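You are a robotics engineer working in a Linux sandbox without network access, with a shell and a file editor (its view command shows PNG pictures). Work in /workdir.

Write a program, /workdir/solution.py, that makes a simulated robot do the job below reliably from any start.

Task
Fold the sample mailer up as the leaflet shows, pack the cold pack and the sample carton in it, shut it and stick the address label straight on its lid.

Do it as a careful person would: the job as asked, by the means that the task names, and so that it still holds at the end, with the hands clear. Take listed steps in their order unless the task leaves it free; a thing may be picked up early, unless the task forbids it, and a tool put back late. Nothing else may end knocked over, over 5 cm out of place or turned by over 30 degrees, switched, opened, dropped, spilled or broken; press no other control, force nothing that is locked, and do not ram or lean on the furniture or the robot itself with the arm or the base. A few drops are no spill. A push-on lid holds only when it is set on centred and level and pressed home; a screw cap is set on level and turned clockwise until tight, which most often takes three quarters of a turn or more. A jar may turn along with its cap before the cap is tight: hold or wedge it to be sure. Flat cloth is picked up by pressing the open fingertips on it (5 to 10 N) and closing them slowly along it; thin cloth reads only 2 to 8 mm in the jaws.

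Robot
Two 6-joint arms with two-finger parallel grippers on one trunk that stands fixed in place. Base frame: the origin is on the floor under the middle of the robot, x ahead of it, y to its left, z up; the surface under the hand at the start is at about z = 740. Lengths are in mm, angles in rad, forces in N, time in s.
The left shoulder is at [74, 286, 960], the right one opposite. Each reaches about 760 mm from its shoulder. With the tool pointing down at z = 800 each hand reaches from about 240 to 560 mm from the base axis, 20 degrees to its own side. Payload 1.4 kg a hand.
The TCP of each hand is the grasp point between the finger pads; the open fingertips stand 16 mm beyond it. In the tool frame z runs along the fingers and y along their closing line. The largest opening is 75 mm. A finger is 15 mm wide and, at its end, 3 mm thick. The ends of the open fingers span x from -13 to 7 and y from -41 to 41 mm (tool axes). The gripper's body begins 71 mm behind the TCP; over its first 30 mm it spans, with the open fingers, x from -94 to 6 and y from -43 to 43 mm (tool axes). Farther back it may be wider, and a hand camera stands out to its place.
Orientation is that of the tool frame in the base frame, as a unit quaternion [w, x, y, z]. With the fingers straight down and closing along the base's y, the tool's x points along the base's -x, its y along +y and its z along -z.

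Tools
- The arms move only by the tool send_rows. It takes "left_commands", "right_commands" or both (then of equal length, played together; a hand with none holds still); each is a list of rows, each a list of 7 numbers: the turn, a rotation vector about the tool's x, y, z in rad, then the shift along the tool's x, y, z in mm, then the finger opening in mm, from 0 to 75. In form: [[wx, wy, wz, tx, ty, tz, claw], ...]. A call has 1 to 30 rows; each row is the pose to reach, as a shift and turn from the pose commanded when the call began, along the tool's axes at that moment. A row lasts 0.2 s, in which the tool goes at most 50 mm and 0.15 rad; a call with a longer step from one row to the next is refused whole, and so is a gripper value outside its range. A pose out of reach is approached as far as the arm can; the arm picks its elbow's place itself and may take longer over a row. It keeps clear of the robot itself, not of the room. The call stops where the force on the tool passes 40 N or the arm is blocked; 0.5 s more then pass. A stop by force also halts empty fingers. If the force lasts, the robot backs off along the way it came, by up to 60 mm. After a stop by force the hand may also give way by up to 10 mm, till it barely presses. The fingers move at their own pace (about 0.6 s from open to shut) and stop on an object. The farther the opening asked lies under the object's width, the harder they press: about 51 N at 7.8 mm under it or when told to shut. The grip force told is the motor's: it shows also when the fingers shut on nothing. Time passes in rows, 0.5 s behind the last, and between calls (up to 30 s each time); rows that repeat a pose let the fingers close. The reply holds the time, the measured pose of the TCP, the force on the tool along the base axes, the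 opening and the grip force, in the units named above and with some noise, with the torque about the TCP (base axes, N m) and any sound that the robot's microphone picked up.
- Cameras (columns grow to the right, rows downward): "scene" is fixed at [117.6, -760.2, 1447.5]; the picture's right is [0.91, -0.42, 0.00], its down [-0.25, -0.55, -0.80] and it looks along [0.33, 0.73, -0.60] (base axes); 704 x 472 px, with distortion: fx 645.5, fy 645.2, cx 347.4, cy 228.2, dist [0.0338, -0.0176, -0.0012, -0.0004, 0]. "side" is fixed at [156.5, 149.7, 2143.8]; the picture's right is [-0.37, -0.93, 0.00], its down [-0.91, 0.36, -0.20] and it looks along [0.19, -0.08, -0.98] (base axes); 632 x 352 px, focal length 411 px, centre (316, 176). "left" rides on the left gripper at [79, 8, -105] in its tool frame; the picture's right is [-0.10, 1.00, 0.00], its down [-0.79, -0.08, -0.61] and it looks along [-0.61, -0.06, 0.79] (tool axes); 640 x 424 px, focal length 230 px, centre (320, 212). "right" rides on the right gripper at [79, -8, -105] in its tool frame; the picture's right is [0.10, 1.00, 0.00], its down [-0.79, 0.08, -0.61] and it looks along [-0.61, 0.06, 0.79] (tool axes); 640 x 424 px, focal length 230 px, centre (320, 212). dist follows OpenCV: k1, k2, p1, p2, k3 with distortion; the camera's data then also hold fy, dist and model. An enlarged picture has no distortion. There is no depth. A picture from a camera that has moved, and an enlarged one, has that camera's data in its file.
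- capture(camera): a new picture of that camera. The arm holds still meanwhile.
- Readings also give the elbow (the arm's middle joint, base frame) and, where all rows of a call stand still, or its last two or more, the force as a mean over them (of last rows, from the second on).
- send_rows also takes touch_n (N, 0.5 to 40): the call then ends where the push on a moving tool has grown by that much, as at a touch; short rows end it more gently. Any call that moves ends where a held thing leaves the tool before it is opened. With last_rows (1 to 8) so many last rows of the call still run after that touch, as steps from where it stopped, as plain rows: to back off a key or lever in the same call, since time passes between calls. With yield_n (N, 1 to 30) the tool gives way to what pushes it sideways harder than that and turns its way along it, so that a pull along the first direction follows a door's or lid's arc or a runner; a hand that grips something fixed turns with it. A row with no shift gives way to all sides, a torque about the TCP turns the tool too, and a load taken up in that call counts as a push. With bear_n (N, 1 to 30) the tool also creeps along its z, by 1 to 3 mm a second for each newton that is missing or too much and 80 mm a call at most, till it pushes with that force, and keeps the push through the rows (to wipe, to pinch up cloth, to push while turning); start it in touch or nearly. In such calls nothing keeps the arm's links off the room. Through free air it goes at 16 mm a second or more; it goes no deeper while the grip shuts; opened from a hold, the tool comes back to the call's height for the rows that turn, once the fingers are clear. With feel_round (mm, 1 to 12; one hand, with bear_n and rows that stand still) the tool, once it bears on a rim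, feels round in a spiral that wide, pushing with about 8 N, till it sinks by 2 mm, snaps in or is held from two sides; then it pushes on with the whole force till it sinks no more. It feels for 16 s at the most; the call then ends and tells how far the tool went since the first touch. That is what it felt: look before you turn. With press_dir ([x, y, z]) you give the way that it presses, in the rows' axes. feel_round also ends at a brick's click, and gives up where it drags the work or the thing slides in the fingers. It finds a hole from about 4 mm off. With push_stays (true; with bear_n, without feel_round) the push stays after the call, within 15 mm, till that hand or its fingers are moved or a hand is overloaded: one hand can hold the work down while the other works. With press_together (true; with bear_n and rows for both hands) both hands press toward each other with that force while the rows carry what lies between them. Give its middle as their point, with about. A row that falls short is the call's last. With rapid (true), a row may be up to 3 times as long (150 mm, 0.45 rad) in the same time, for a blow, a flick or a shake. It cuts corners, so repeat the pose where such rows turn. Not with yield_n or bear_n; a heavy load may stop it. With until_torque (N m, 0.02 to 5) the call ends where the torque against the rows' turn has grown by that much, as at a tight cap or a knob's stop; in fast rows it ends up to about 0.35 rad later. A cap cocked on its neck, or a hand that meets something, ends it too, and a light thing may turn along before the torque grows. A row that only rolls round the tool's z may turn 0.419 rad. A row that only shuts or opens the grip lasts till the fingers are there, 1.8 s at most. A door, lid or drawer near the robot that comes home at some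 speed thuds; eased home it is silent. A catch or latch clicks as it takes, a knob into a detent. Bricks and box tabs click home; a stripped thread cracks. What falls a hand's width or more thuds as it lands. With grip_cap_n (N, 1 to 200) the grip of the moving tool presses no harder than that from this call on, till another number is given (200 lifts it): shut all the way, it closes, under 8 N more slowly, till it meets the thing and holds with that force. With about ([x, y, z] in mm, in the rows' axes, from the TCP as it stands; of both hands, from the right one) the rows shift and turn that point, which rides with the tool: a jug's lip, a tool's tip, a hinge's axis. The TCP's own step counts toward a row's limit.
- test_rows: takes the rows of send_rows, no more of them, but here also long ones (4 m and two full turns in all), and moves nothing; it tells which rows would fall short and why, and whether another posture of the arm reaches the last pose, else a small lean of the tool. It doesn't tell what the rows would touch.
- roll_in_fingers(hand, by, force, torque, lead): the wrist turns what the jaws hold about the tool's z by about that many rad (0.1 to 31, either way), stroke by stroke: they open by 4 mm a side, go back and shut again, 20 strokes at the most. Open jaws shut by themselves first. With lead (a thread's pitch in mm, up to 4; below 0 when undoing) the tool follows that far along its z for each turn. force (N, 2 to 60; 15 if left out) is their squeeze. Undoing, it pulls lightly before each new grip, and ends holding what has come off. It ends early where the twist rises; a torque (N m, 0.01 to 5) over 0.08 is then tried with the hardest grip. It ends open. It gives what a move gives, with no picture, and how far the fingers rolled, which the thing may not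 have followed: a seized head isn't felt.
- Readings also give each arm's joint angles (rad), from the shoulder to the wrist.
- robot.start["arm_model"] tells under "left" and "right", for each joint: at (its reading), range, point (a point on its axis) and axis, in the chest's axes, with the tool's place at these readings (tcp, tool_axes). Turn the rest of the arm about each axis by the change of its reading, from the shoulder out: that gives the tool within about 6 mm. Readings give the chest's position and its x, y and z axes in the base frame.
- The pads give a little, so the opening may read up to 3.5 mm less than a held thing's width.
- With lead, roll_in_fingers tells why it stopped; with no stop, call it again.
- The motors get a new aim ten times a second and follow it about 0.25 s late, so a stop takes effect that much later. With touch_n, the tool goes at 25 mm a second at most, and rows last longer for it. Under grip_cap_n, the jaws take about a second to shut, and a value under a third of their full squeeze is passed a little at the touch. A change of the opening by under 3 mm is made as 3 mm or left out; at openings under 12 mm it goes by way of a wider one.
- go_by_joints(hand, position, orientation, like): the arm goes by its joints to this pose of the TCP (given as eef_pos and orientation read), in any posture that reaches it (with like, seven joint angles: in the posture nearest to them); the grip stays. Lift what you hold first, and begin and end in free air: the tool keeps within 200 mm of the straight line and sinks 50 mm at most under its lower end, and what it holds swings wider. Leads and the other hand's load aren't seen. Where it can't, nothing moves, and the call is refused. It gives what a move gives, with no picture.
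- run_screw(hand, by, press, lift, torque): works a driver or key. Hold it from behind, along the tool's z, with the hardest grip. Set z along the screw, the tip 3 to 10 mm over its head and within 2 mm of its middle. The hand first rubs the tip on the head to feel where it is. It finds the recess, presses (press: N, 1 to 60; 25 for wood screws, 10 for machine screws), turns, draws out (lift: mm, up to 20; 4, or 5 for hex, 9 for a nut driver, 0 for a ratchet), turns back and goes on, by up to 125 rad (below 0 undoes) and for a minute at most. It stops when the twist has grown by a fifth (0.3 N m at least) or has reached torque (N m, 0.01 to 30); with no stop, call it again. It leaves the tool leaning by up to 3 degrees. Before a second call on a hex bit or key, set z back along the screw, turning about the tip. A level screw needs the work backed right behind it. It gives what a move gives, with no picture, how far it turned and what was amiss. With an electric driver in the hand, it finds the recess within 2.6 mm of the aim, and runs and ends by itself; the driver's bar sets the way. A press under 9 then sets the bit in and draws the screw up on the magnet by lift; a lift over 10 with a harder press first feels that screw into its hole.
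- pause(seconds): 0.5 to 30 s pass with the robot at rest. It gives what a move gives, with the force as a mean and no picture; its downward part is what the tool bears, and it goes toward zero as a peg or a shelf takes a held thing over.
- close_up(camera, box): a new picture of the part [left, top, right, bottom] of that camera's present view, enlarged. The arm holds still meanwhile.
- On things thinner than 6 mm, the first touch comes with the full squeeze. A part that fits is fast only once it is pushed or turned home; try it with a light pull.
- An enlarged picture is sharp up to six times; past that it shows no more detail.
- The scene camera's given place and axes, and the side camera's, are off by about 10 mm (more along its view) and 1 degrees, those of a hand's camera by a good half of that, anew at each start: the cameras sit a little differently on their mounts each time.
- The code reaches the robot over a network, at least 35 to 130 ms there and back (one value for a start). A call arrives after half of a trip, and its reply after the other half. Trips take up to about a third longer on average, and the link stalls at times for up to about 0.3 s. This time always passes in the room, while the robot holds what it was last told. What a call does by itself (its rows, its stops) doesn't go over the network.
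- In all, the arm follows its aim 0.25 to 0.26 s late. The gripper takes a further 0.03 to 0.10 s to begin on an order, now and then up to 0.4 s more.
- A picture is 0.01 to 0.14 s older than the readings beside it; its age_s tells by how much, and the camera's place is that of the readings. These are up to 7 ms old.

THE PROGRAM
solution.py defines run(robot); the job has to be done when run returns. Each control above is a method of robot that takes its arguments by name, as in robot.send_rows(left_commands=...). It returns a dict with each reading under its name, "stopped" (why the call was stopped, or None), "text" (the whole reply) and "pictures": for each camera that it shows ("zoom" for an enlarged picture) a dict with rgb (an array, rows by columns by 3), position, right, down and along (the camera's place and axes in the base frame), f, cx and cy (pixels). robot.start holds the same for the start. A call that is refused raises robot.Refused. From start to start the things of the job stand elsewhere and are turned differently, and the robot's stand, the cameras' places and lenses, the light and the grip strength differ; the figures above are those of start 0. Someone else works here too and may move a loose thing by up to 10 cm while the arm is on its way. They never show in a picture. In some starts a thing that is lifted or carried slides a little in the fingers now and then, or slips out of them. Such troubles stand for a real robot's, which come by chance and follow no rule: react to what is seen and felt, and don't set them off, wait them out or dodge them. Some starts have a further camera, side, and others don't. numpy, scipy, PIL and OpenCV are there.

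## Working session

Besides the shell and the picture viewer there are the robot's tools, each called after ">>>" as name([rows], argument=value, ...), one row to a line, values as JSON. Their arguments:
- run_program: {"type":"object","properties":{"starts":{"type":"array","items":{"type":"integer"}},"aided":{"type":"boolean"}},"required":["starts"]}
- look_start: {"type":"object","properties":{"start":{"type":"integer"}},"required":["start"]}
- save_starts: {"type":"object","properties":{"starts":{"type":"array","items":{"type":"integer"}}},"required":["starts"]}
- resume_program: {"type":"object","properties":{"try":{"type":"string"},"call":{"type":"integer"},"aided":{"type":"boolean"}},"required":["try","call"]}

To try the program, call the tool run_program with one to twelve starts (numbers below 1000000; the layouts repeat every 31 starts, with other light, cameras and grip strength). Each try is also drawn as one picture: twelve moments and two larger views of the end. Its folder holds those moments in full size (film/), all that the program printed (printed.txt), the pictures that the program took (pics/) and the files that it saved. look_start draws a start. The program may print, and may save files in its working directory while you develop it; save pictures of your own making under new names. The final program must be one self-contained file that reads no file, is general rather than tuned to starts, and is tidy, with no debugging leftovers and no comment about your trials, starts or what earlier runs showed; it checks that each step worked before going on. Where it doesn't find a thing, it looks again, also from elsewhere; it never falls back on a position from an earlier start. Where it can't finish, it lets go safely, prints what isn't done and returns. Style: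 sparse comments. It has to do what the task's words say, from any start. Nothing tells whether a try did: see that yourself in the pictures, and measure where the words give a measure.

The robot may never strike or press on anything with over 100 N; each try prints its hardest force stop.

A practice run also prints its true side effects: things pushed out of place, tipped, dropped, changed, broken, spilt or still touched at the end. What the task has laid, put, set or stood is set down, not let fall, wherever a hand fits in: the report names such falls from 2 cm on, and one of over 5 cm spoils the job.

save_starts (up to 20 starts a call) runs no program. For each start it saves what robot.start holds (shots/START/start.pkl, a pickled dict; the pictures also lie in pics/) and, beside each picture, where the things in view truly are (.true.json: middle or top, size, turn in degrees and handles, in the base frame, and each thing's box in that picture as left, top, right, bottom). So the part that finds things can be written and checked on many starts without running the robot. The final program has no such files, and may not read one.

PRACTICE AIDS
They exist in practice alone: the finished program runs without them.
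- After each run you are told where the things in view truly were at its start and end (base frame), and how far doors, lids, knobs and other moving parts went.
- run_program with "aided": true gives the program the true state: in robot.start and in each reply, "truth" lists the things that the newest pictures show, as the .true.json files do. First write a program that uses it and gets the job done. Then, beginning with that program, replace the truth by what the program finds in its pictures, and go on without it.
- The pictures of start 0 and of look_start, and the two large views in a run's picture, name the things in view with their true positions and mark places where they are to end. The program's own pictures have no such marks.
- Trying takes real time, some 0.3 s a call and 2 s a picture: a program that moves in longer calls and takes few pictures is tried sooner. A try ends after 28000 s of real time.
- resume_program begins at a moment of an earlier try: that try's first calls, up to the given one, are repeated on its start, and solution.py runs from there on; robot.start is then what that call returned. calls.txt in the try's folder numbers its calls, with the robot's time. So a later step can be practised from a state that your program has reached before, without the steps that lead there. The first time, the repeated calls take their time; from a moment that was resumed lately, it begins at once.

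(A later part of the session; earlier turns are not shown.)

```bash
cd /workdir; cat src/f_room.py src/f_way.py src/d_cal.py; grep -n "def sample" -A8 src/c_vis.py
```

```text
# ---------------------------------------------------------------- the room

class Block:
    """An upright box on the table: its pose, its half sizes, its height."""

    def __init__(self, place, half, height):
        self.place, self.half, self.height = place, vec(*half), height

    def beside(self, P):
        """Level distances of points from it, negative inside."""
        d = abs((P[..., :2] - self.place[:2, 3]) @ self.place[:2, :2]) - self.half
        return np.linalg.norm(np.maximum(d, 0), axis=-1) + np.minimum(d.max(-1), 0)

    def solid(self):
        return solid(self.place, (*-self.half, -100), (*self.half, self.height))


class Room:
    """What the hands and the blank have to keep clear of."""

    def __init__(self):
        self.blocks = {"feeder": Block(flat(500, -340, 0), (270, 280), 80), "leaflet": Block(flat(800, 0, 0), (160, 500), 260)}
        self.edge = flat(250, 0, 0)

    def inland(self, P):
        return (P - self.edge[:2, 3]) @ self.edge[:2, 0]

    def solids(self, but=None):
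        return [BEAM] + [block.solid() for name, block in self.blocks.items() if name != but]


# ---------------------------------------------------------------- pushing the flat blank

CENTRE, SPREAD = vec(0, 58), 150.0
# Seats for a fingertip in the outline: the place, the open side, how far off it a push may point.
SEATS = [((0, -117), -90, 55), ((0, 298), 90, 10)] + [
    ((s * x, y), 90 + s * (side - 90), cone) for s in (-1, 1) for (x, y), side, cone in (
        ((147, -66), -45, 55), ((147, 66), 45, 55), ((103, 126), 20, 80), ((80, 238), 35, 45), ((200, -60), -90, 10),
        ((200, 60), 90, 10), ((226, 0), 0, 10), ((79, 262), 0, 10), ((138, 192), 0, 10), ((70, -127), -90, 10))]
RIM = edge_points([OUTLINE], 22, 4)[0]


def carried(states, points):
    """Points of the blank for states (x, y, yaw in rad)."""
    c, s = np.cos(states[..., 2:]), np.sin(states[..., 2:])
    return np.stack([states[..., :1] + c * points[..., 0] - s * points[..., 1],
                     states[..., 1:2] + s * points[..., 0] + c * points[..., 1]], -1)


def strokes():
    """Every push: its seat, the seat's open side, and the blank's path in its own frame."""
    seats, sides, paths = [], [], []
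    for point, side, cone in SEATS:
        for off in np.linspace(-cone, cone, 3 + 2 * int(cone / 20)):
            f, r = rz(side + 180 + off)[:2, 0], np.subtract(point, CENTRE)
            w = (r[0] * f[1] - r[1] * f[0]) / SPREAD ** 2 + 1e-7
            pole = CENTRE + vec(-f[1], f[0]) / w
            speed = abs(w) * np.linalg.norm(point - pole)
            for length in (10, 20, 35, 60, 100, 160, 240)[:7 if cone > 10 else 5]:
                a = np.linspace(0, 1, 7) * length * w / speed
                turned = carried(np.c_[0 * a, 0 * a, a], pole[None])[:, 0]
                seats.append(point), sides.append(rz(side)[:2, 0]), paths.append(np.c_[pole - turned, a])
    return np.array(seats, float), np.array(sides), np.array(paths)


def plan_strokes(room, M, goal, depth=5, width=30):
    """First strokes of the best ways found to push the blank from M to goal, the best one first."""
    seats, sides, paths = strokes()
    target = vec(*tf(goal, (*CENTRE, 0))[:2], np.radians(yaw_of(goal)))

    def crowding(states):
        rim = carried(states, RIM)
        total = np.maximum(0, 55 - room.inland(carried(states, CENTRE[None])[..., 0, :])) / 10
        for block in room.blocks.values():
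            total = total + np.maximum(0, 14 - block.beside(rim).min(-1)) / (10 if block.height > 40 else 25)
        return total

    def remainder(states):
        away = np.linalg.norm(carried(states, CENTRE[None])[..., 0, :] - target[:2], axis=-1)
        off = np.hypot(away, 150 * wrap(states[..., 2] - target[2], 2 * np.pi))
        return off / 60 + 1.5 * np.clip((off - 6) / 10, 0, 1)

    states, spent, first = vec(*M[:2, 3], np.radians(yaw_of(M)))[None], np.zeros(1), None
    least = np.full(len(paths), np.inf)
    for _ in range(depth):
        ways = np.concatenate([carried(states[:, None], paths[None, ..., :2]), (states[:, None, None, 2] + paths[..., 2])[..., None]], -1)
        tips = np.concatenate([carried(ways[:, :, 0], (seats + 24 * sides)[None, :, None]),
                               carried(ways[:, :, ::2], seats[None, :, None, None])[..., 0, :]], 2)
        reach = np.min([np.maximum(abs(np.linalg.norm(tips - shoulder(h)[:2], axis=-1) - 380).max(-1), 110) for h in HANDS], 0)
        fit = (reach < 190) & (room.inland(tips).min(-1) > 14) & (tips[..., 0].min(-1) > 228)
        for block in room.blocks.values():
            fit &= block.beside(tips).min(-1) > (50 if block.height > 40 else 24)
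        node, stroke = np.nonzero(fit)
        ends = ways[node, stroke, -1]
        cost = spent[node] + 0.6 + (reach[node, stroke] - 110) / 200
        kept = np.argsort(cost + remainder(ends))[:25 * width]
        node, stroke, ends, cost = node[kept], stroke[kept], ends[kept], cost[kept]
        cost += np.maximum(0, crowding(ways[node, stroke, 2::2]).max(-1) - 0.9 * crowding(states)[node])
        origin = stroke if first is None else first[node]
        np.minimum.at(least, origin, cost + remainder(ends))
        order = np.argsort(cost + remainder(ends))
        cells = np.round(ends[order] / (25, 25, 0.15))
        kept = order[np.sort(np.unique(cells, axis=0, return_index=True)[1])[:width]]
        states, spent, first = ends[kept], cost[kept], origin[kept]
    return [(seats[k], sides[k], paths[k]) for k in np.argsort(least)[:12] if np.isfinite(least[k])]


def reaching(hand, point, roll):
    """A tip pose at a point near the table, leaning outward as far as its distance asks."""
    d = point[:2] - shoulder(hand)[:2]
    return tool(point, np.degrees(np.arctan2(d[1], d[0])), np.clip((np.linalg.norm(d) - 370) / 5, 0, 42), roll)


def stroke_poses(room, M, seat, side, path):
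    """The hand that suits a stroke best and its poses: above, down, seated, along. None if neither can."""
    points = [(*(seat + 24 * side), 70), (*(seat + 24 * side), -1)] + [(*p, -1) for p in carried(path, seat[None])[:, 0]]
    options = []
    for hand in HANDS:
        for roll in range(-90, 91, 30):
            poses = [reaching(hand, p, roll) @ shift(3 * abs(roll) / 90, 0, 0) for p in tf(M, points)]
            if inverse(hand, poses[1]) is not None:
                options.append((ease(hand, poses, room.solids(), hull(0)) - abs(roll) / 900 - np.linalg.norm(poses[4][:3, 3] - shoulder(hand)) / 2000, hand, poses))
    return max((o for o in options if o[0] > -0.15), key=lambda o: o[0], default=(0, None, None))[1:]


def overlook(solids, hand, point, height=130):
    """A pose from which the hand's camera sees the point well, or None where there is no room for one."""
    d = point[:2] - shoulder(hand)[:2]
    options = [(-9, None)]
    for pitch in range(0, 46, 9):
        for turn in (0, -25, 25, -50, 50):
            T = tool((0, 0, 0), np.degrees(np.arctan2(d[1], d[0])) + turn, pitch)
            C = T @ camera_mount(hand)
            gaze = C[:3, 2] - 0.25 * C[:3, 1]
            T[:3, 3] = point + vec(0, 0, height) - (C[:3, 3] - gaze * (height + C[2, 3]) / gaze[2]) * (1, 1, 0)
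            if margin(hand, T) > 0.05 and distances(body(hand, inverse(hand, T), hull(60)), solids) > 25:
                options.append((ease(hand, [T], solids, hull(60)) - pitch / 150 - abs(turn) / 200, T))
    return best(options)[1]


# ---------------------------------------------------------------- ways through free air

def solid(T, low, high):
    """A box between two corners in the frame T: the inverse of its middle's pose, and its half sizes."""
    low, high = vec(*low), vec(*high)
    return inv(T @ shift(*(low + high) / 2)), abs(high - low) / 2


BEAM = solid(np.eye(4), (-75, -436, 805), (170, 436, 865))
TABLETOP = solid(np.eye(4), (0, -900, 600), (1200, 900, TABLE))


def mailer_solids(M, angles):
    return [solid(M @ frame(name, angles), (*outline.min(0), 0), (*outline.max(0), CARD)) for name, (*_, outline) in PANELS.items()]


def body(hand, q, points):
    """Points of the tip frame, and some on the wrist and forearm, in the base frame."""
    frames = links(hand, q)[0]
    wrist = [(x, y, z) for x in (230, 325) for y in (-38, 38) for z in (220, 290, 360)]
    forearm = [(x, y, z) for x in range(50, 250, 45) for y in (-35, 35) for z in (290, 360)]
    return np.vstack([tf(frames[-1] @ pose(DOWN, (221, 0, 67.7)), points), tf(frames[3], wrist), tf(frames[2], forearm)])


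def distances(points, solids):
    """For each cloud of points, its least distance from the boxes, negative inside."""
    least = np.full(points.shape[:-2], np.inf)
    for F, half in solids:
        d = abs(tf(F, points)) - half
        least = np.minimum(least, (np.linalg.norm(np.maximum(d, 0), axis=-1) + np.minimum(d.max(-1), 0)).min(-1))
    return least


def ease(hand, poses, solids, points):
    """1 where the joints and these points of the hand have ample room in all poses, under 0 where they have none."""
    joints = (min(margin(hand, T) for T in poses) - 0.05) / 0.3
    return joints if joints < 0 else min(1, joints, distances(np.array([tf(T, points) for T in poses]), solids).min() / 25)


def plan_way(hand, A, B, solids, gap, load=None):
    """Poses to swing through from A to B that leave room to the solids, B the last."""
    points = hull(gap) if load is None else np.vstack([hull(gap), load])
    rng = np.random.default_rng(1)
    a, b = inverse(hand, A), inverse(hand, B)
    if a is None or b is None:
        raise Trouble(f"the {hand} hand does not reach {B[:3, 3].round()}")
    vias = [shift(dx, 0, dz) @ T @ shift(0, 0, -back) for T in (A, B) for dx, dz, back in (
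        (0, 0, 40), (0, 0, 90), (0, 40, 0), (0, 100, 0), (0, 180, 0), (-70, 40, 0), (0, 60, 60))]
    vias += [shift(*rng.normal((-20, 60 * SIDE[hand], 70), 80)) @ between(A, B, rng.uniform()) for _ in range(70)]
    nodes = np.array([a, b] + [inverse(hand, T) for T in vias + [park(hand)] if margin(hand, T) > 0.08])
    room = distances(np.array([body(hand, q, points) for q in nodes]), solids)
    kept = np.r_[0, 1, 2 + np.flatnonzero(room[2:] > min(20, room[:2].min() + 5))]
    nodes, room = nodes[kept], np.minimum(room[kept], 28)
    tips = np.array([forward(hand, q)[:3, 3] for q in nodes])
    cost = np.maximum(np.linalg.norm(tips - tips[:, None], axis=-1), 250 * abs(nodes - nodes[:, None]).max(-1)) + 30
    checked = set()
    while True:
        before = dijkstra(cost, indices=0, return_predecessors=True)[1]
        way = [1]
        while way[0] != 0:
            way.insert(0, before[way[0]])
        fresh = [(i, j) for i, j in zip(way, way[1:]) if (i, j) not in checked]
        if not fresh or len(checked) > 500:
            return [forward(hand, nodes[i]) for i in way[1:]]
        for i, j in fresh:
            s = np.linspace(0, 1, int(cost[i, j] / 18) + 2)
            left = distances(np.array([body(hand, nodes[i] + t * (nodes[j] - nodes[i]), points) for t in s]), solids)
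            wanted = np.minimum(28, 0.15 * cost[i, j] * np.minimum(s, 1 - s) + np.where(s < 0.5, room[i], room[j]) - 3)
            cost[i, j] = cost[j, i] = cost[i, j] + 3 * np.sum(np.maximum(0, wanted - left) ** 2)
            checked |= {(i, j), (j, i)}


# ---------------------------------------------------------------- calibration

def aimed(point, yaw=0.0, pitch=0.0, lean=0.0):
    """A tip pose: fingers down, leant outward by pitch and leftward by lean, then turned by yaw."""
    return pose(rz(yaw) @ ry(-pitch) @ rx(lean) @ DOWN, point)


def park(hand):
    return aimed((230, 470 * SIDE[hand], 940), 35 * SIDE[hand])


ARM_SPREAD = [0.012] * 3 + [0.025] * 3 + [0.008] * 3 + [4] * 3 + [0.005] * 3 + [4] * 3
CAMERA_SPREAD = [0.015] * 3 + [15] * 3


class Survey:
    """Calibrates the arms and all cameras on the flat blank, wherever it has lain."""

    def __init__(self, rig):
        self.rig, self.places, self.sights = rig, [], []
        self.spread = np.concatenate([ARM_SPREAD] * 2 + [CAMERA_SPREAD] * len(rig.mounts))
        self.unknowns = np.zeros(len(self.spread))

    def moved(self, M):
        self.places.append(vec(M[0, 3], M[1, 3], yaw_of(M)))

    def blank(self):
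        return flat(*self.places[-1])

    def add(self, view):
        found = view and find_blank(view, self.blank())
        if found:
            spread = 0.3 * np.linalg.inv(found[1]) + np.diag([0.0012 ** 2] * 3 + [0.4 ** 2] * 3)
            ends = find_finger_ends(view, self.rig.arms[view.name].mount) if view.name in HANDS else None
            view.rgb = None
            self.sights.append((view, len(self.places) - 1, found[0], np.linalg.cholesky(np.linalg.inv(spread)).T, ends))

    def add_fixed(self):
        for name in self.rig.mounts:
            self.add(self.rig.zoom(name, tf(self.blank(), np.c_[1.25 * OUTLINE - (0, 15), 0 * OUTLINE[:, 0]])))

    def apply(self, x):
        self.unknowns, self.places = x[:len(self.spread)], list(x[len(self.spread):].reshape(-1, 3))
        for (hand, arm), u in zip(self.rig.arms.items(), x[:36].reshape(2, 18)):
            arm.offsets, arm.mount = u[:6], camera_mount(hand) @ twist(u[6:12])
            arm.base = shift(*shoulder(hand)) @ twist(u[12:]) @ shift(*-shoulder(hand))
        for name, u in zip(self.rig.mounts, self.unknowns[36:].reshape(-1, 6)):
            told = self.rig.lenses[name].told
            self.rig.mounts[name] = told @ twist(u) @ inv(told)

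    def solve(self):
        """Fits all that is unknown. Where the pictures do not agree, those of the last place are dropped."""
        bent = [FLEX * gravity(v.name, v.q) - LASH * v.sense if v.name in HANDS else None for v, *_ in self.sights]

        def misses(x):
            self.apply(x)
            out = [self.unknowns / self.spread]
            for (view, place, CM, weight, ends), give in zip(self.sights, bent):
                arm = self.rig.arms.get(view.name)
                if arm:
                    camera = arm.base @ forward(view.name, view.q + arm.offsets + give) @ arm.mount
                else:
                    camera = self.rig.mounts[view.name] @ view.told
                E = inv(camera @ CM) @ flat(*self.places[place])
                out.append(weight @ np.r_[cv2.Rodrigues(E[:3, :3])[0].ravel(), E[:3, 3]])
                if ends is not None:
                    out.append((view.pixels(tf(inv(arm.mount), finger_ends(view.gap))) - ends).ravel() / 0.6)
            return np.concatenate(out)

        x = start = np.concatenate([self.unknowns] + self.places)
        nudges = 1e-3 * np.r_[self.spread, np.ones(3 * len(self.places))]
        for tolerance in (100, 30, 10, 5, 3, 3, 3):
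            r = misses(x)
            J = np.stack([(misses(x + nudge) - r) for nudge in np.diag(nudges)], 1)
            w = np.where(np.arange(len(r)) < len(self.spread), 1, 1 / np.sqrt(1 + (r / tolerance) ** 2))
            x = x - nudges * np.linalg.lstsq(J * w[:, None], r * w, rcond=None)[0]
        misfit = np.mean(np.minimum(abs(misses(x)), 10))
        agreed = misfit < 2 and all(sum(view.name == hand for view, *_ in self.sights) >= 4 for hand in HANDS)
        self.apply(x if agreed else start)
        if not agreed:
            self.sights = [sight for sight in self.sights if sight[1] < len(self.places) - 1]
            self.places.pop()
        for arm in self.rig.arms.values():
            arm.goal = arm.true(arm.aim)
        return agreed

    def tour(self, hand, count, solids):
        """Takes pictures of the blank from postures that differ as much as they can."""
        rig, rng = self.rig, np.random.default_rng(len(self.sights))
        centre = tf(self.blank(), (0, 50, 0))
        poses = []
        for _ in range(1500):
            point = centre + vec(rng.uniform(-170, 70), rng.uniform(-150, 150), rng.uniform(70, 150))
            T = aimed(point, rng.uniform(-90, 90) - 35 * SIDE[hand], rng.uniform(-15, 50), rng.uniform(-35, 35))
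            C = T @ camera_mount(hand)
            gaze = unit(C[:3, 2] - 0.25 * C[:3, 1])
            hit = C[:3, 3] + gaze * (TABLE - C[2, 3]) / gaze[2]
            if gaze[2] < -0.65 and np.linalg.norm(hit - centre) < 90 and margin(hand, T) > 0.2:
                if distances(tf(T, hull(60)), solids) > 40:
                    poses.append(T)
        seen = [view.q for view, *_ in self.sights if view.name == hand] or [rig.arms[hand].q]
        for _ in range(min(count, len(poses))):
            T = max(poses, key=lambda T: min(np.linalg.norm(inverse(hand, T) - q) for q in seen))
            way = plan_way(hand, rig.arms[hand].goal, T, solids, 60)
            rig.follow(hand, [to(P, 0, claw=60) for P in way] + [to(hold=1)], free=True)
            seen.append(rig.arms[hand].q)
            self.add(rig.look(hand))
62:def sample(image, uv):
63-    m = np.clip(uv, -1e4, 1e4).reshape(len(uv), -1, 2).astype(np.float32)
64-    return cv2.remap(image, m[..., 0], m[..., 1], cv2.INTER_LINEAR).reshape(uv.shape[:-1] + image.shape[2:])
65-
66-
67-def rectangle(x0, x1, y0, y1):
68-    return np.array([(x0, y0), (x0, y1), (x1, y1), (x1, y0)], float)
69-
70-
```

```bash
cd /workdir; cat dev/build.py dev/lg.sh dev/ed.py dev/ld.py dev/lk.py; ls dev; cat dev/harness.py 2>/dev/null; ls runs | tail -20
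```

```text
import sys,glob,base64,zlib
# build.py                      -> the plain program
# build.py dev [flags] [ck.pkl] [extra.py] -> with the development overlay
s=''.join(open(f).read() for f in sorted(glob.glob('/workdir/src/?_*.py')))
if len(sys.argv)>1:
    a=sys.argv[2:];ck=[x for x in a if x.endswith('.pkl')];ex=[x for x in a if x.endswith('.py')]
    s=s.replace("if step(*args):","if logged(step, args):")
    s=s.replace("agreed = misfit <","print('misfit %.2f sights'%misfit,len(self.sights));agreed = misfit <")
    s+='\nFLAGS=%r\n'%dict((x+'=1').split('=')[:2] for x in a if x not in ck+ex)
    s+='STATE=%r\n'%(base64.b64encode(zlib.compress(open(ck[0],'rb').read())).decode() if ck else None)
    s+=open('/workdir/dev/harness.py').read()+''.join(open(x).read() for x in ex)
compile(s,'solution.py','exec');open('/workdir/solution.py','w').write(s)
#!/bin/bash
# lg.sh RUN [from-pattern] [m]   (m: with moves)
f=$(ls -d /workdir/runs/$1*)/log.txt
sed -n "/${2:-=====}/,\$p" $f | grep -v -E '^\s+(File|~|\^)|^    [a-zA-Z~^]|^!! look|^Traceback' | { [ -z "$3" ] && grep -v -E '^   m[0-9]' || cat; } | sed -E 's/ (LFE|LBE|RFE|RBE|LO|RO|LT|LI|RT|RI|FW|BW)(8[7-9]|9[0-3])\b//g; s/  +/ /g; s/\[ /[/g; s/ le ri sc si//; s/ [0-9.]+s$//; s/ \| off$//' | cut -c1-170
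def sub(p,*pairs):
    p=p if p[0]=='/' else '/workdir/src/'+p;s=open(p).read()
    for a,b in pairs:
        if isinstance(a,tuple): i=s.index(a[0]);j=s.index(a[1],i) if a[1] else len(s);s=s[:i]+b+s[j:]
        else:
            assert a in s,(p,a);s=s.replace(a,b)
    open(p,'w').write(s)
import sys,pickle,glob,time;sys.path.insert(0,'/workdir/dev')
from opt import *
def load(p):
    class U(pickle.Unpickler):
        def persistent_load(s,p): return None if p=='robot' else globals()[p[4:]]
    return U(open(p,'rb')).load()[2]
def residuals(b):
    sv=b.survey
    for view,place,CM,w,ends in sv.sights:
        arm=b.rig.arms.get(view.name)
        cam=arm.base@forward(view.name,view.q+arm.offsets+FLEX*gravity(view.name,view.q)-LASH*view.sense)@arm.mount if arm else b.rig.mounts[view.name]@view.told
        E=inv(cam@CM)@flat(*sv.places[place]);r=np.r_[rotvec(E[:3,:3]),E[:3,3]]
        print(view.name,place,np.degrees(r[:3]),r[3:],'w %.1f'%np.linalg.norm(w@r),None if ends is None else (view.pixels(tf(inv(arm.mount),finger_ends(view.gap)))-ends).ravel())
    print((sv.unknowns/sv.spread))
if __name__=='__main__': residuals(load(sys.argv[1]))
import sys,pickle,cv2,numpy as np
# lk.py scale look.pkl[:names] ... -> tmp/m.png
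ims=[];sc=float(sys.argv[1])
for a in sys.argv[2:]:
    p,_,names=a.partition(':')
    for v in pickle.load(open(p,'rb'))[0]:
        if not names or v['name'][:2] in names.split(','):
            im=cv2.imdecode(v['rgb'],1)[:,:,::-1];im=cv2.resize((255*(im/255)**.75).astype(np.uint8),(int(640*sc),int(424*sc)),interpolation=cv2.INTER_AREA)
            cv2.putText(im,p[-7:-4]+v['name'],(3,14),0,.5,(0,255,255),1);ims.append(im)
n=min(len(ims),int(1400/(640*sc)));ims+=[0*ims[0]]*(-len(ims)%n)
cv2.imwrite('/workdir/tmp/m.png',np.vstack([np.hstack(ims[i:i+n]) for i in range(0,len(ims),n)]))
beam.py
bot0.py
build.py
cal16.pkl
calfit.py
calfit2.py
chk.py
common.py
dry.py
e1.py
e10.py
e11.py
e12.py
e13.py
e14.py
e15.py
e16.py
e17.py
e18.py
e19.py
e2.py
e20.py
e21.py
e22.py
e23.py
e24.py
e25.py
e26.py
e27.py
e28.py
e29.py
e3.py
e30.py
e31.py
e32.py
e33.py
e34.py
e35.py
e36.py
e37.py
e38.py
e39.py
e4.py
e40.py
e5.py
e6.py
e7.py
e8.py
e9.py
ed.py
fr.py
harness.py
harness_old.py
kin.py
kin0.py
lay.py
ld.py
lg.sh
lib0.py
lk.py
mont.py
opt.py
outline.py
rect.py
t_choose.py
t_find.py
t_fit.py
t_foot.py
t_fr.py
t_items.py
t_lay.py
t_limit.py
t_map.py
t_over.py
t_pose.py
t_push.py
t_rect.py
t_sight.py
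t_sites.py
t_tab.py
t_things.py
tri.py
vis0.py
x1.py

# ---- development harness
from scipy.optimize import least_squares
import pickle,base64,zlib,time,sys,io,traceback
np.set_printoptions(precision=1,suppress=True,linewidth=200)
T0=time.time();_print=print;LOGF=open('log.txt','w');NOTES=[]
def print(*a): _print(*a,file=LOGF,flush=True)
def flag(*a): print('!!',*a);NOTES.append('[%d] '%ROBOT.n+' '.join(map(str,a)))
class Counted:
    def __init__(s,robot,n=0): s._r=robot;s.n=n;s.start=robot.start;s.Refused=robot.Refused;s.truth={};s.last={};s.pics=0
    def __getattr__(s,k):
        def f(**a):
            s.n+=1;r=getattr(s._r,k)(**a)
            if k in('capture','close_up'):
                s.pics+=1;s.last={t['name'].replace('sample mailer ',''):t for t in r.get('truth') or []};s.truth.update(s.last);RECENT.update(s.last)
            elif k!='pause': RECENT.clear()
            if r.get('stopped'): flag('stop in',stack(),str(r['stopped'])[:70])
            x=[l for l in r['text'].split('\n') if not l.startswith(('left_','right_','chest','t:','left joints','right joints','stopped','stops so far','heard: nothing')) and 'f, cx and cy' not in l and l]
            if x and k in('send_rows','pause','go_by_joints'):
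                print('  [%d]'%s.n,stack(1),str(x)[:260],r.get('heard',''))
                if 'reach' in str(x) or 'leant' in str(x): NOTES.append('[%d] %s %s'%(s.n,stack(1),str(x).replace('out of reach, approached as far as the arm can','')[:130]))
            return r
        return f
RECENT={}
def stack(n=2):
    f=sys._getframe();L=[]
    while f:
        if f.f_code.co_name not in('stack','f','follow','do','hold','approach','let_go','carry','travel','lift_off','sweep','repeated','<genexpr>','send','logged','look','fit_mailer','g','sighting','sight_near'): L.append(f.f_code.co_name)
        f=f.f_back
    return '<'.join(L[:n])
class Pk(pickle.Pickler):
    def persistent_id(s,o):
        if isinstance(o,Counted): return 'robot'
        if isinstance(o,type) and o.__name__ in globals() and globals()[o.__name__] is o: return 'cls:'+o.__name__
def checkpoint(name,b):
    with open(f'ck_{name}.pkl','wb') as f: Pk(f).dump((ROBOT.n,name,b))
    print('CK',name,'call',ROBOT.n,'pics',ROBOT.pics,'%.0fs'%(time.time()-T0))
LONG={'front wall':'front','back wall':'back','lid':'lid','tuck flap':'tuck'}
for _h in HANDS: LONG.update({_h+' front ear':_h+' front ear',_h+' back ear':_h+' back ear',_h+' outer wall':_h+' outer',_h+' wall top':_h+' top',_h+' inner wall':_h+' inner',_h+' lid wing':_h+' wing'})
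def short(c): return {'front':'FW','back':'BW','lid':'LID','tuck':'TK'}.get(c) or ''.join(w[0].upper() for w in c.split())
def true_state(t):
    A={LONG[k]:v['now'] for k,v in t.items() if k in LONG};m=t.get('sample mailer')
    if m is None: return None,A
    P=[vec(0,0,0)];Q=[vec(*m['centre'])]
    for k,v in t.items():
        p=LONG.get(k,'')
        if p.endswith('outer'): P.append(vec(PANELS[p][1][0],0,0));Q.append(v['pivot'])
        if p in('front','back'): P.append(vec(0,PANELS[p][1][1],0));Q.append(v['pivot'])
        if p.endswith('inner') and p.replace('inner','outer') in A and p.replace('inner','top') in A: P.append(spot(p,A,PANELS[p][1][0],0));Q.append(v['pivot'])
    P,Q=np.array(P,float),np.array(Q,float)
    x=least_squares(lambda x:np.r_[(tf(flat(*x),P)-Q)[:,:2].ravel(),wrap(x[2]-m['yaw'])],[*m['centre'][:2],m['yaw']]).x
    return flat(*x),A
def fmt(T): return '(%.0f %.0f %.1f)'%(*T[:2,3],yaw_of(T))
def fmt1(T): return '(%.1f %.1f %.1f)'%(*T[:2,3],yaw_of(T))
def angs(A): return ' '.join(f'{short(c)}{A[c]:.0f}' for c in CREASES if c in A and abs(A[c])>1.5)
def wh(b,h,tag=''): print(' ',tag,h,'goal',b.goal(h)[:3,3],'is',b.tip(h)[:3,3],'F',b.axes(h).T@b.rig.reply[h+'_wrist_force'],'gap',b.rig.arms[h].gap)
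def snap(b,tag='',cam='scene',room=60):
    v=b.rig.zoom(cam,np.vstack([mailer_points(b.M,b.angles)+d for d in room*np.vstack([np.eye(3),-np.eye(3)[:2]])]))
    if v: cv2.imwrite(f's{ROBOT.n:03d}_{tag}.jpg',v.rgb[:,:,::-1],[1,92])
    M,A=true_state(RECENT);print('  snap',tag,ROBOT.n,fmt1(inv(b.M)@b.off@M) if M is not None else '',angs(A))
def logged(step,args):
    b=args[0]
    if isinstance(b,Rehearsal): return step(*args)
    name=step.__name__+''.join('_'+a.split()[0] for a in args[1:] if isinstance(a,str))
    if 'hold' not in name: print('>',name,ROBOT.n)
    try: ok=step(*args)
    except Miss as e: flag('miss',name,e);raise
    if not ok: flag('failed',name,'gaps',b.gap('left'),b.gap('right'),angs(b.angles))
    return ok
_fit=fit_mailer
def fit_mailer(views,M0,A0,loose,far=False):
    t=time.time();M,A,share=_fit(views,M0,A0,loose,far);TM,TA=true_state(RECENT);b=BENCH
    if TM is not None: TM=b.off@TM
    if 'keep' in FLAGS:
        V=[dict(v.__dict__,rgb=cv2.imencode('.png',v.rgb)[1]) for v in views];pickle.dump((V,M0,A0,loose,far,TM,TA,stack(),M,A,share),open(f'look{ROBOT.n:03d}.pkl','wb'))
    bad={c:A[c]-TA[c] for c in TA if abs(A[c]-TA[c])>(5 if c in loose or c in('front','back','lid') else 12)};D=inv(TM)@M if TM is not None else np.eye(4)
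    print('  look',ROBOT.n,stack(1),''.join(v.name[:2]+' ' for v in views)+'share %.2f'%share,'moved',fmt1(inv(M0)@M),'err',fmt1(D) if TM is not None else '?','|',angs(TA or A),'| off',' '.join(f'{short(c)}{d:+.0f}' for c,d in bad.items()),'%.1fs'%(time.time()-t))
    if bad or np.linalg.norm(D[:2,3])>3.5 or abs(yaw_of(D))>2 or share<=.52:
        if 'quiet' not in FLAGS: flag('look',stack(1),'%.2f'%share,fmt1(D),' '.join(f'{short(c)}{d:+.0f}' for c,d in bad.items()))
    if 'truth' in FLAGS: return M if TM is None else TM,{**A0,**TA},1
    return M,A,share
_calibrate=calibrate
def calibrate(b,count):
    ok=_calibrate(b,count);M=true_state(RECENT)[0]
    if ok and M is not None: b.off=b.M@inv(M)
    print('calibrated',ok,fmt(b.M),'vs true',fmt1(inv(M)@b.M) if M is not None else '');return ok
_sighting=sighting
def sighting(view,name,near=None):
    T=_sighting(view,name,near);t=ROBOT.last.get(name)
    if view.name in HANDS and stack(1)!='<listcomp>':
        o='  sight %d %s %s '%(ROBOT.n,stack(1),name)+(fmt(T) if T is not None else 'none')
        if t:
            X=BENCH.off@flat(*t['centre'][:2],t['yaw']);o+=' true %s z%.0f tilt %s'%(fmt(X),t['centre'][2],t.get('tilt'))
        print(o)
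    return T
def traced(name,after=None):
    f=globals()[name]
    def g(b,*a):
        if isinstance(b,Rehearsal): return f(b,*a)
        print('>',name,ROBOT.n,*[x for x in a if isinstance(x,(str,int))]);r=f(b,*a)
        if after: print('  ',after(b,*a))
        return r
    globals()[name]=g
traced('push_blank',lambda b:'%s true %s'%(fmt(b.M),ROBOT.last.get('sample mailer',{}).get('centre')))
traced('slide',lambda b,n,m:'%s by %s now %s'%(n,m[:2,3],fmt(b.things[n])))
for _n in('fold_flap','release_flap','peel_label','turn_mailer','seat_tabs'): traced(_n,lambda b,*a:'gaps %s %s'%(b.gap('left'),b.gap('right')))
def run(robot):
    global ROBOT,BENCH
    ROBOT=Counted(robot);k0=0
    if STATE:
        class U(pickle.Unpickler):
            def persistent_load(s,p): return ROBOT if p=='robot' else globals()[p[4:]]
        ROBOT.n,k0,b=U(io.BytesIO(zlib.decompress(base64.b64decode(STATE)))).load()
    else: b=Bench(ROBOT);b.off=np.eye(4)
    BENCH=b;end='done';b.__dict__.setdefault('watching',set())
    for a in b.rig.arms.values(): a.__dict__.setdefault('astray',False)
    try:
        if 'experiment' in globals(): return experiment(b)
        for k,(name,step) in enumerate(STEPS):
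            if k0<=k<int(FLAGS.get('stop',99)):
                print('=====',k,name);step(b)
                for v in b.rig.lenses.values(): v.rgb=None
                if k==0: print('leaflet',fmt(b.room.blocks['leaflet'].place@shift(-150,0,0)),'edge',fmt(b.room.edge))
                if k==1: print('sites',*map(fmt,b.sites))
                checkpoint(k+1,b)
        if 'stop' not in FLAGS: withdraw(b)
    except Exception as e:
        end='ENDED in %d %s: %r'%(k if 'k' in locals() else -1,name if 'k' in locals() else '',e);print(traceback.format_exc())
        if not isinstance(e,Trouble): end+=traceback.format_exc()[-500:]
    finally:
        print(end);_print('\n'.join(NOTES[-12:]));_print(end,'calls',ROBOT.n,'pics',ROBOT.pics,'%.0fs'%(time.time()-T0))
_do=Bench.do
def do(b,hand,legs,*a,**k):
    r=_do(b,hand,legs,*a,**k)
    if not isinstance(b,Rehearsal) and any(x and x in FLAGS.get('trace','').split(',') for x in stack(3).split('<')):
        n=ROBOT.n;v=b.rig.zoom(FLAGS.get('cam','scene'),np.vstack([mailer_points(b.M,b.angles)+d for d in 20*np.vstack([np.eye(3),-np.eye(3)[:2]])]))
        if v: cv2.imwrite(f't{n:03d}.jpg',v.rgb[:,:,::-1],[1,92])
        M,A=true_state(RECENT);arm=b.rig.arms[hand]
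        print('   %d %s'%(n,hand[0]),b.goal(hand)[:3,3].round().astype(int),'lag',(b.goal(hand)-b.tip(hand))[:3,3].round().astype(int),'F',b.axes(hand).T@arm.force,'g%.0f'%arm.gap,fmt(inv(b.M)@b.off@M) if M is not None else '',angs(A))
    return r
Bench.do=do
_follow=Rig.follow
def follow(rig,hand,legs,*a,**k):
    r=_follow(rig,hand,legs,*a,**k);b=BENCH;arm=rig.arms[hand]
    if b.M is not None:
        g=b.goal(hand);t=b.tip(hand);q=arm.command;m=np.minimum(q-LOW,HIGH-q)
        print('   m%d %s %s'%(ROBOT.n,stack(1),hand[0]),g[:3,3].round().astype(int),'lag',(g-t)[:3,3].round().astype(int),'F',(b.axes(hand).T@arm.force).round().astype(int),'g%.0f'%arm.gap,'dq',(1000*(q-arm.q)).round().astype(int),'J%d:%.2f'%(m.argmin()+1,m.min()) if m.min()<.1 else '')
    return r
Rig.follow=follow
070_start16
071_start16
072_start16
073_start16
074_start16
075_start16
076_start16
077_start16
078_start16
079_start16
080_start16
081_start16
082_start16
083_start0
083_start12
083_start20
083_start27
083_start3
083_start8
084_start27
```

```bash
cd /workdir; cat dev/x1.py; echo; dev/lg.sh 084 '.' m | head -40; for s in 0 3; do echo "#### $s"; dev/lg.sh 083_start$s/ | cut -c1-150 | grep -v sight | head -90; done
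```

```text
def experiment(b):
    b.hold("right", tool((-40, 80, CARD), 15, 38), 18)
    b.look(["left"])
    take_ear(b)
    try: b.hold("right", tool((-20, -88, CARD), 30, 32, -30), 12)
    except Trouble: pass

 m192 experiment r [-40 80 48] lag [-3 1 8] F [0 0 0] g0 dq [-2 19 -16 -13 -24 -19] 
 m193 experiment r [-40 80 4] lag [0 6 -2] F [0 0 0] g0 dq [-5 46 15 -46 -3 -18] 
 193 r [-40 80 4] lag [0 6 -2] F [0. 0. 0.] g0 (-1 1 0.2) 
 m195 experiment r [-40 80 3] lag [4 10 3] F [0 0 -18] g0 dq [1 142 62 90 118 -18] 
 195 r [-40 80 3] lag [4 10 3] F [0. 0. -18.] g0 (-1 1 0.2) 
 m197 lookout l [-101 -7 215] lag [0 0 -1] F [0 0 0] g60 dq [-1 17 -16 -18 -14 -20] 
 look 201 experiment share 0.68 moved (-1.0 1.8 0.3) err (0.1 0.5 0.1) |
> take_ear 201
> lift_ear 201
 m202 lift_ear l [-156 84 50] lag [1 -1 2] F [0 0 0] g0 dq [-1 17 -14 -13 12 25] 
 m203 lift_ear l [-156 84 -1] lag [1 2 1] F [0 0 -2] g0 dq [-1 38 8 -17 -5 8] 
 203 l [-156 84 -1] lag [1 2 1] F [0. 0. -2.5] g0 (-0 -0 -0.1) 
 m206 lift_ear l [-163 84 51] lag [-1 3 3] F [0 0 0] g0 dq [-5 -38 15 -22 -18 -20] 
 206 l [-163 84 51] lag [-1 3 3] F [0. 0. 0.] g0 (-0 -0 -0.1) LBE5
 m208 lookout l [-101 -7 215] lag [3 -2 1] F [0 0 0] g60 dq [8 -26 17 11 -14 -14] 
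 look 212 lift_ear share 0.66 moved (-0.2 0.0 -0.0) err (-0.2 0.5 0.0) | LBE5 | off LID+6 LBE+6
 m213 take_ear l [-153 92 44] lag [1 1 4] F [0 0 0] g34 dq [-1 21 -16 -17 -25 18] 
 m214 take_ear l [-91 92 19] lag [35 -2 4] F [0 0 0] g35 dq [67 -19 4 -105 -48 32] 
 214 l [-91 92 19] lag [35 -2 4] F [0. 0. 0.] g35 (0 1 -0.7) LBE2
 m216 take_ear l [-153 92 44] lag [-2 2 1] F [0 0 0] g34 dq [-6 -30 7 20 -20 -16] 
 216 l [-153 92 44] lag [-2 2 1] F [0. 0. 0.] g34 (0 1 -0.7) LBE4
 m218 lookout l [-101 -7 215] lag [1 0 0] F [0 0 0] g60 dq [5 -20 11 16 16 -17] 
 look 222 take_ear share 0.66 moved (-0.5 0.9 -0.6) err (-0.5 0.4 0.2) | LBE4 | off LID+7
!! miss take_ear something is in the left hand's way
> take_ear 222
 m223 take_ear l [-153 92 44] lag [0 1 4] F [0 0 0] g34 dq [-3 21 -16 -14 -29 16] 
 m224 take_ear l [-91 92 19] lag [35 -2 4] F [0 0 0] g35 dq [69 -18 -1 -94 -41 35] 
 224 l [-91 92 19] lag [35 -2 4] F [0. 0. 0.] g35 (1 0 -0.4) LBE2
 m226 take_ear l [-153 92 44] lag [-1 0 1] F [0 0 0] g34 dq [-4 -33 16 18 -23 -12] 
 226 l [-153 92 44] lag [-1 0 1] F [0. 0. 0.] g34 (0 0 -0.4) LBE4
 m228 lookout l [-101 -7 215] lag [0 0 0] F [0 0 0] g60 dq [3 -26 18 13 15 -16] 
 look 232 take_ear share 0.65 moved (-0.2 0.8 -0.5) err (-0.6 0.4 -0.1) | LBE4 | off LID+8
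!! miss take_ear something is in the left hand's way
> take_ear 232
 m233 take_ear l [-153 92 44] lag [1 1 2] F [0 0 0] g34 dq [0 21 -18 -16 -24 19] 
 m234 take_ear l [-91 92 19] lag [35 -1 4] F [0 0 0] g35 dq [70 -28 12 -107 -39 35] 
 234 l [-91 92 19] lag [35 -1 4] F [0. 0. 0.] g35 (0 1 -0.7) LBE3
 m236 take_ear l [-153 92 44] lag [-3 1 2] F [0 0 0] g34 dq [-9 -33 10 26 11 -17] 
 236 l [-153 92 44] lag [-3 1 2] F [0. 0. 0.] g34 (-0 1 -0.9) LBE4
 m238 lookout l [-101 -7 215] lag [0 -2 0] F [0 0 0] g60 dq [3 -23 14 21 12 -14] 
#### 0
#### 3sed: read error on /workdir/runs/083_start0/film: Is a directory
sed: read error on /workdir/runs/083_start3/film: Is a directory
```

```bash
cd /workdir; for s in 0 3; do echo "#### $s"; dev/lg.sh 083_start$s | cut -c1-150 | grep -v sight | head -70; done
```

```text
#### 0
===== 0 finding the things
> find_mailer 2
calibrated True (390 -103 -88.7) vs true (1.3 -2.1 -0.0)
leaflet (738 -48 -13.5) edge (226 -322 1.5)
CK 1 call 48 pics 23
===== 1 choosing where to work
sites (405 -60 -90.0) (405 -60 -90.0) (390 60 -90.0) (390 60 -90.0) (390 60 -90.0) (375 80 -80.0)
CK 2 call 48 pics 23
===== 2 laying the blank out
> place_blank 48
> slide 48 cold pack
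 cold pack by [2.8 152.8] now (375 206 -85.7)
> slide 56 sample carton
 sample carton by [106.9 183.3] now (613 298 -162.6)
> slide 62 cold pack
 cold pack by [-95.1 134. ] now (285 323 -73.8)
> locate_blank_left 68
> push_blank 70
> locate_blank_right 74
 (402 -48 -91.7) true [403.0, -45.0, 742.0]
> push_blank 76
> locate_blank_left 80
 (402 -49 -92.0) true [404.0, -47.0, 742.0]
> push_blank 82
> locate_blank_left 85
 (401 -49 -92.0) true [404.0, -47.0, 742.0]
> push_blank 87
> locate_blank_left 90
 (402 -50 -91.8) true [404.0, -47.0, 742.0]
> push_blank 92
> locate_blank_left 95
 (402 -50 -91.8) true [404.0, -48.0, 742.0]
> push_blank 97
> locate_blank_left 100
 (402 -50 -91.6) true [404.0, -48.0, 742.0]
> push_blank 102
> locate_blank_left 105
 (404 -55 -91.1) true [406.0, -53.0, 742.0]
calibrated True (404 -55 -90.9) vs true (1.7 -2.4 -0.1)
CK 3 call 126 pics 45
===== 3 raising the front and back walls
 look 134 raise_walls share 0.77 moved (-0.6 0.4 0.0) err (-0.7 0.5 -0.1) |
> take_ear 134
> lift_ear 134
 look 143 lift_ear share 0.78 moved (0.2 -0.3 -0.0) err (-0.6 0.1 -0.1) | LBE9
> crease_front 146
 look 161 crease_front share 0.91 moved (2.1 4.5 0.3) err (-1.3 0.6 0.2) | FW37 LBE32
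> lever_back 161
 look 172 lever_back share 0.78 moved (0.4 0.9 0.1) err (-0.2 0.6 -0.1) | FW37 BW15 LBE15
> raise_back 172
 look 189 release_back share 0.87 moved (5.2 -7.0 1.2) err (-0.6 0.5 0.1) | LBE8
> push_away 189
> crease_back 189
 look 201 crease_back share 0.81 moved (0.2 0.2 -0.1) err (-0.3 0.8 -0.2) | FW35 BW60
!! miss crease_back something is in the left hand's way
> crease_back 201
 look 214 crease_back share 0.82 moved (-0.0 0.2 -0.0) err (-0.4 1.0 -0.2) | FW35 BW58
!! miss crease_back something is in the left hand's way
> crease_back 214
 look 236 release_back share 0.82 moved (-0.3 -0.5 0.1) err (-0.7 0.3 -0.0) | BW85 LBE-16 RBE-16 | off LBE+23
> take_front 236
 look 246 raise_walls share 0.81 moved (13.7 -1.7 -1.1) err (-1.6 -0.3 -0.0) | BW81 LBE-16 | off LBE+23
CK 4 call 246 pics 81
===== 4 folding the ears in
 look 253 move_on share 0.79 moved (5.9 -2.5 -0.0) err (-1.2 -0.3 0.4) | BW80 LBE-16 | off LBE+23
> fold_ear_right_back 253
 look 265 fold_ear share 0.80 moved (-0.4 -0.6 -0.4) err (-1.3 -1.0 -0.0) | BW72 LBE-16 | off LBE+24
> fold_ear_right_front 265
 look 277 fold_ear share 0.81 moved (-0.5 -0.5 -0.1) err (-1.4 -0.4 0.3) | BW72 LBE-16 | off LBE+25
> right_back 277
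#### 3
===== 0 finding the things
> find_mailer 2
calibrated True (546 -44 64.5) vs true (12.5 -0.9 1.5)
leaflet (802 12 -7.5) edge (286 62 1.5)
CK 1 call 47 pics 23
===== 1 choosing where to work
sites (420 -20 -90.0) (420 -20 -90.0) (420 40 -90.0) (420 40 -90.0) (405 80 -90.0) (390 80 -80.0)
CK 2 call 47 pics 23
===== 2 laying the blank out
> place_blank 47
> slide 47 sample carton
 sample carton by [134.4 96.2] now (623 316 -13.1)
> locate_blank_left 53
> push_blank 55
> locate_blank_right 60
 (515 47 23.7) true [512.0, 37.0, 742.0]
> push_blank 62
> locate_blank_left 67
 (481 -106 6.0) true [472.0, -119.0, 742.0]
> push_blank 69
> locate_blank_right 74
 (391 35 -28.1) true [387.0, 28.0, 742.0]
> push_blank 76
!! stop in push_blank<place_blank stopped in row 30 (left hand): the arm was blocked (hand on something 
> locate_blank_left 80
 (390 -20 -31.6) true [382.0, -29.0, 742.0]
> push_blank 83
> locate_blank_right 87
 (355 10 -43.1) true [350.0, 4.0, 742.0]
> push_blank 89
!! stop in push_blank<place_blank stopped in row 24 (left hand): the arm was blocked (hand on something 
> locate_blank_left 93
 (347 -23 -43.4) true [339.0, -31.0, 742.0]
> push_blank 96
> locate_blank_left 99
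 (390 -31 -63.1) true [384.0, -40.0, 742.0]
> push_blank 101
> locate_blank_left 104
 (396 -33 -65.8) true [390.0, -41.0, 742.0]
> push_blank 106
> locate_blank_right 110
 (398 -23 -66.1) true [393.0, -29.0, 742.0]
> push_blank 112
> locate_blank_left 116
 (404 -23 -68.6) true [398.0, -32.0, 742.0]
> push_blank 118
!! stop in push_blank<place_blank stopped in row 18 (left hand): the force on the tool passed its limit 
> locate_blank_left 121
 (400 -35 -67.0) true [393.0, -44.0, 742.0]
> push_blank 124
> locate_blank_left 127
 (402 -37 -67.7) true [395.0, -45.0, 742.0]
!! failed place_blank gaps 60.5 59.5 
> place_blank 134
> locate_blank_left 134
> push_blank 136
> locate_blank_right 140
 (401 0 -75.3) true [397.0, -6.0, 742.0]
> push_blank 142
> locate_blank_left 146
 (403 1 -76.1) true [398.0, -7.0, 742.0]
> push_blank 148
> locate_blank_left 151
 (404 -1 -76.7) true [398.0, -8.0, 742.0]
> push_blank 153
> locate_blank_left 156
 (405 -1 -77.2) true [399.0, -9.0, 742.0]
> push_blank 158
> locate_blank_left 161
 (404 -1 -77.2) true [399.0, -9.0, 742.0]
```

```bash
cd /workdir; grep -n "\[7[6-9]\]\|\[9[0-2]\]\|\[1[12][0-9]\]" runs/083_start3/log.txt | cut -c1-330; sed -n '76,80p;89,92p;118,121p' runs/083_start3/calls.txt | cut -c1-300; ls runs/083_start3; grep -v "^ *$" runs/083_start3/printed.txt | head -20 | cut -c1-250
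```

```text
76 194.6 s capture
77 199.2 s send_rows
78 201.9 s send_rows
79 203.7 s send_rows
80 210.1 s send_rows
89 230.5 s capture
90 235.0 s send_rows
91 237.9 s send_rows
92 239.7 s send_rows
118 306.8 s capture
119 309.4 s send_rows
120 311.2 s send_rows
121 315.3 s send_rows
calls.txt
ck_1.pkl
ck_2.pkl
film
film.png
log.txt
pics
printed.txt
solution.py
[80] stop in push_blank<place_blank stopped in row 30 (left hand): the arm was blocked (hand on something 
[93] stop in push_blank<place_blank stopped in row 24 (left hand): the arm was blocked (hand on something 
[121] stop in push_blank<place_blank stopped in row 18 (left hand): the force on the tool passed its limit 
[134] failed place_blank gaps 60.5 59.5 
[203] failed place_blank gaps 60.3 59.8 
[270] failed place_blank gaps 60.3 59.8 
[337] failed place_blank gaps 60.3 59.8 
ENDED in 2 laying the blank out: Trouble('the flat mailer does not come into place') calls 337 pics 84 563s
```

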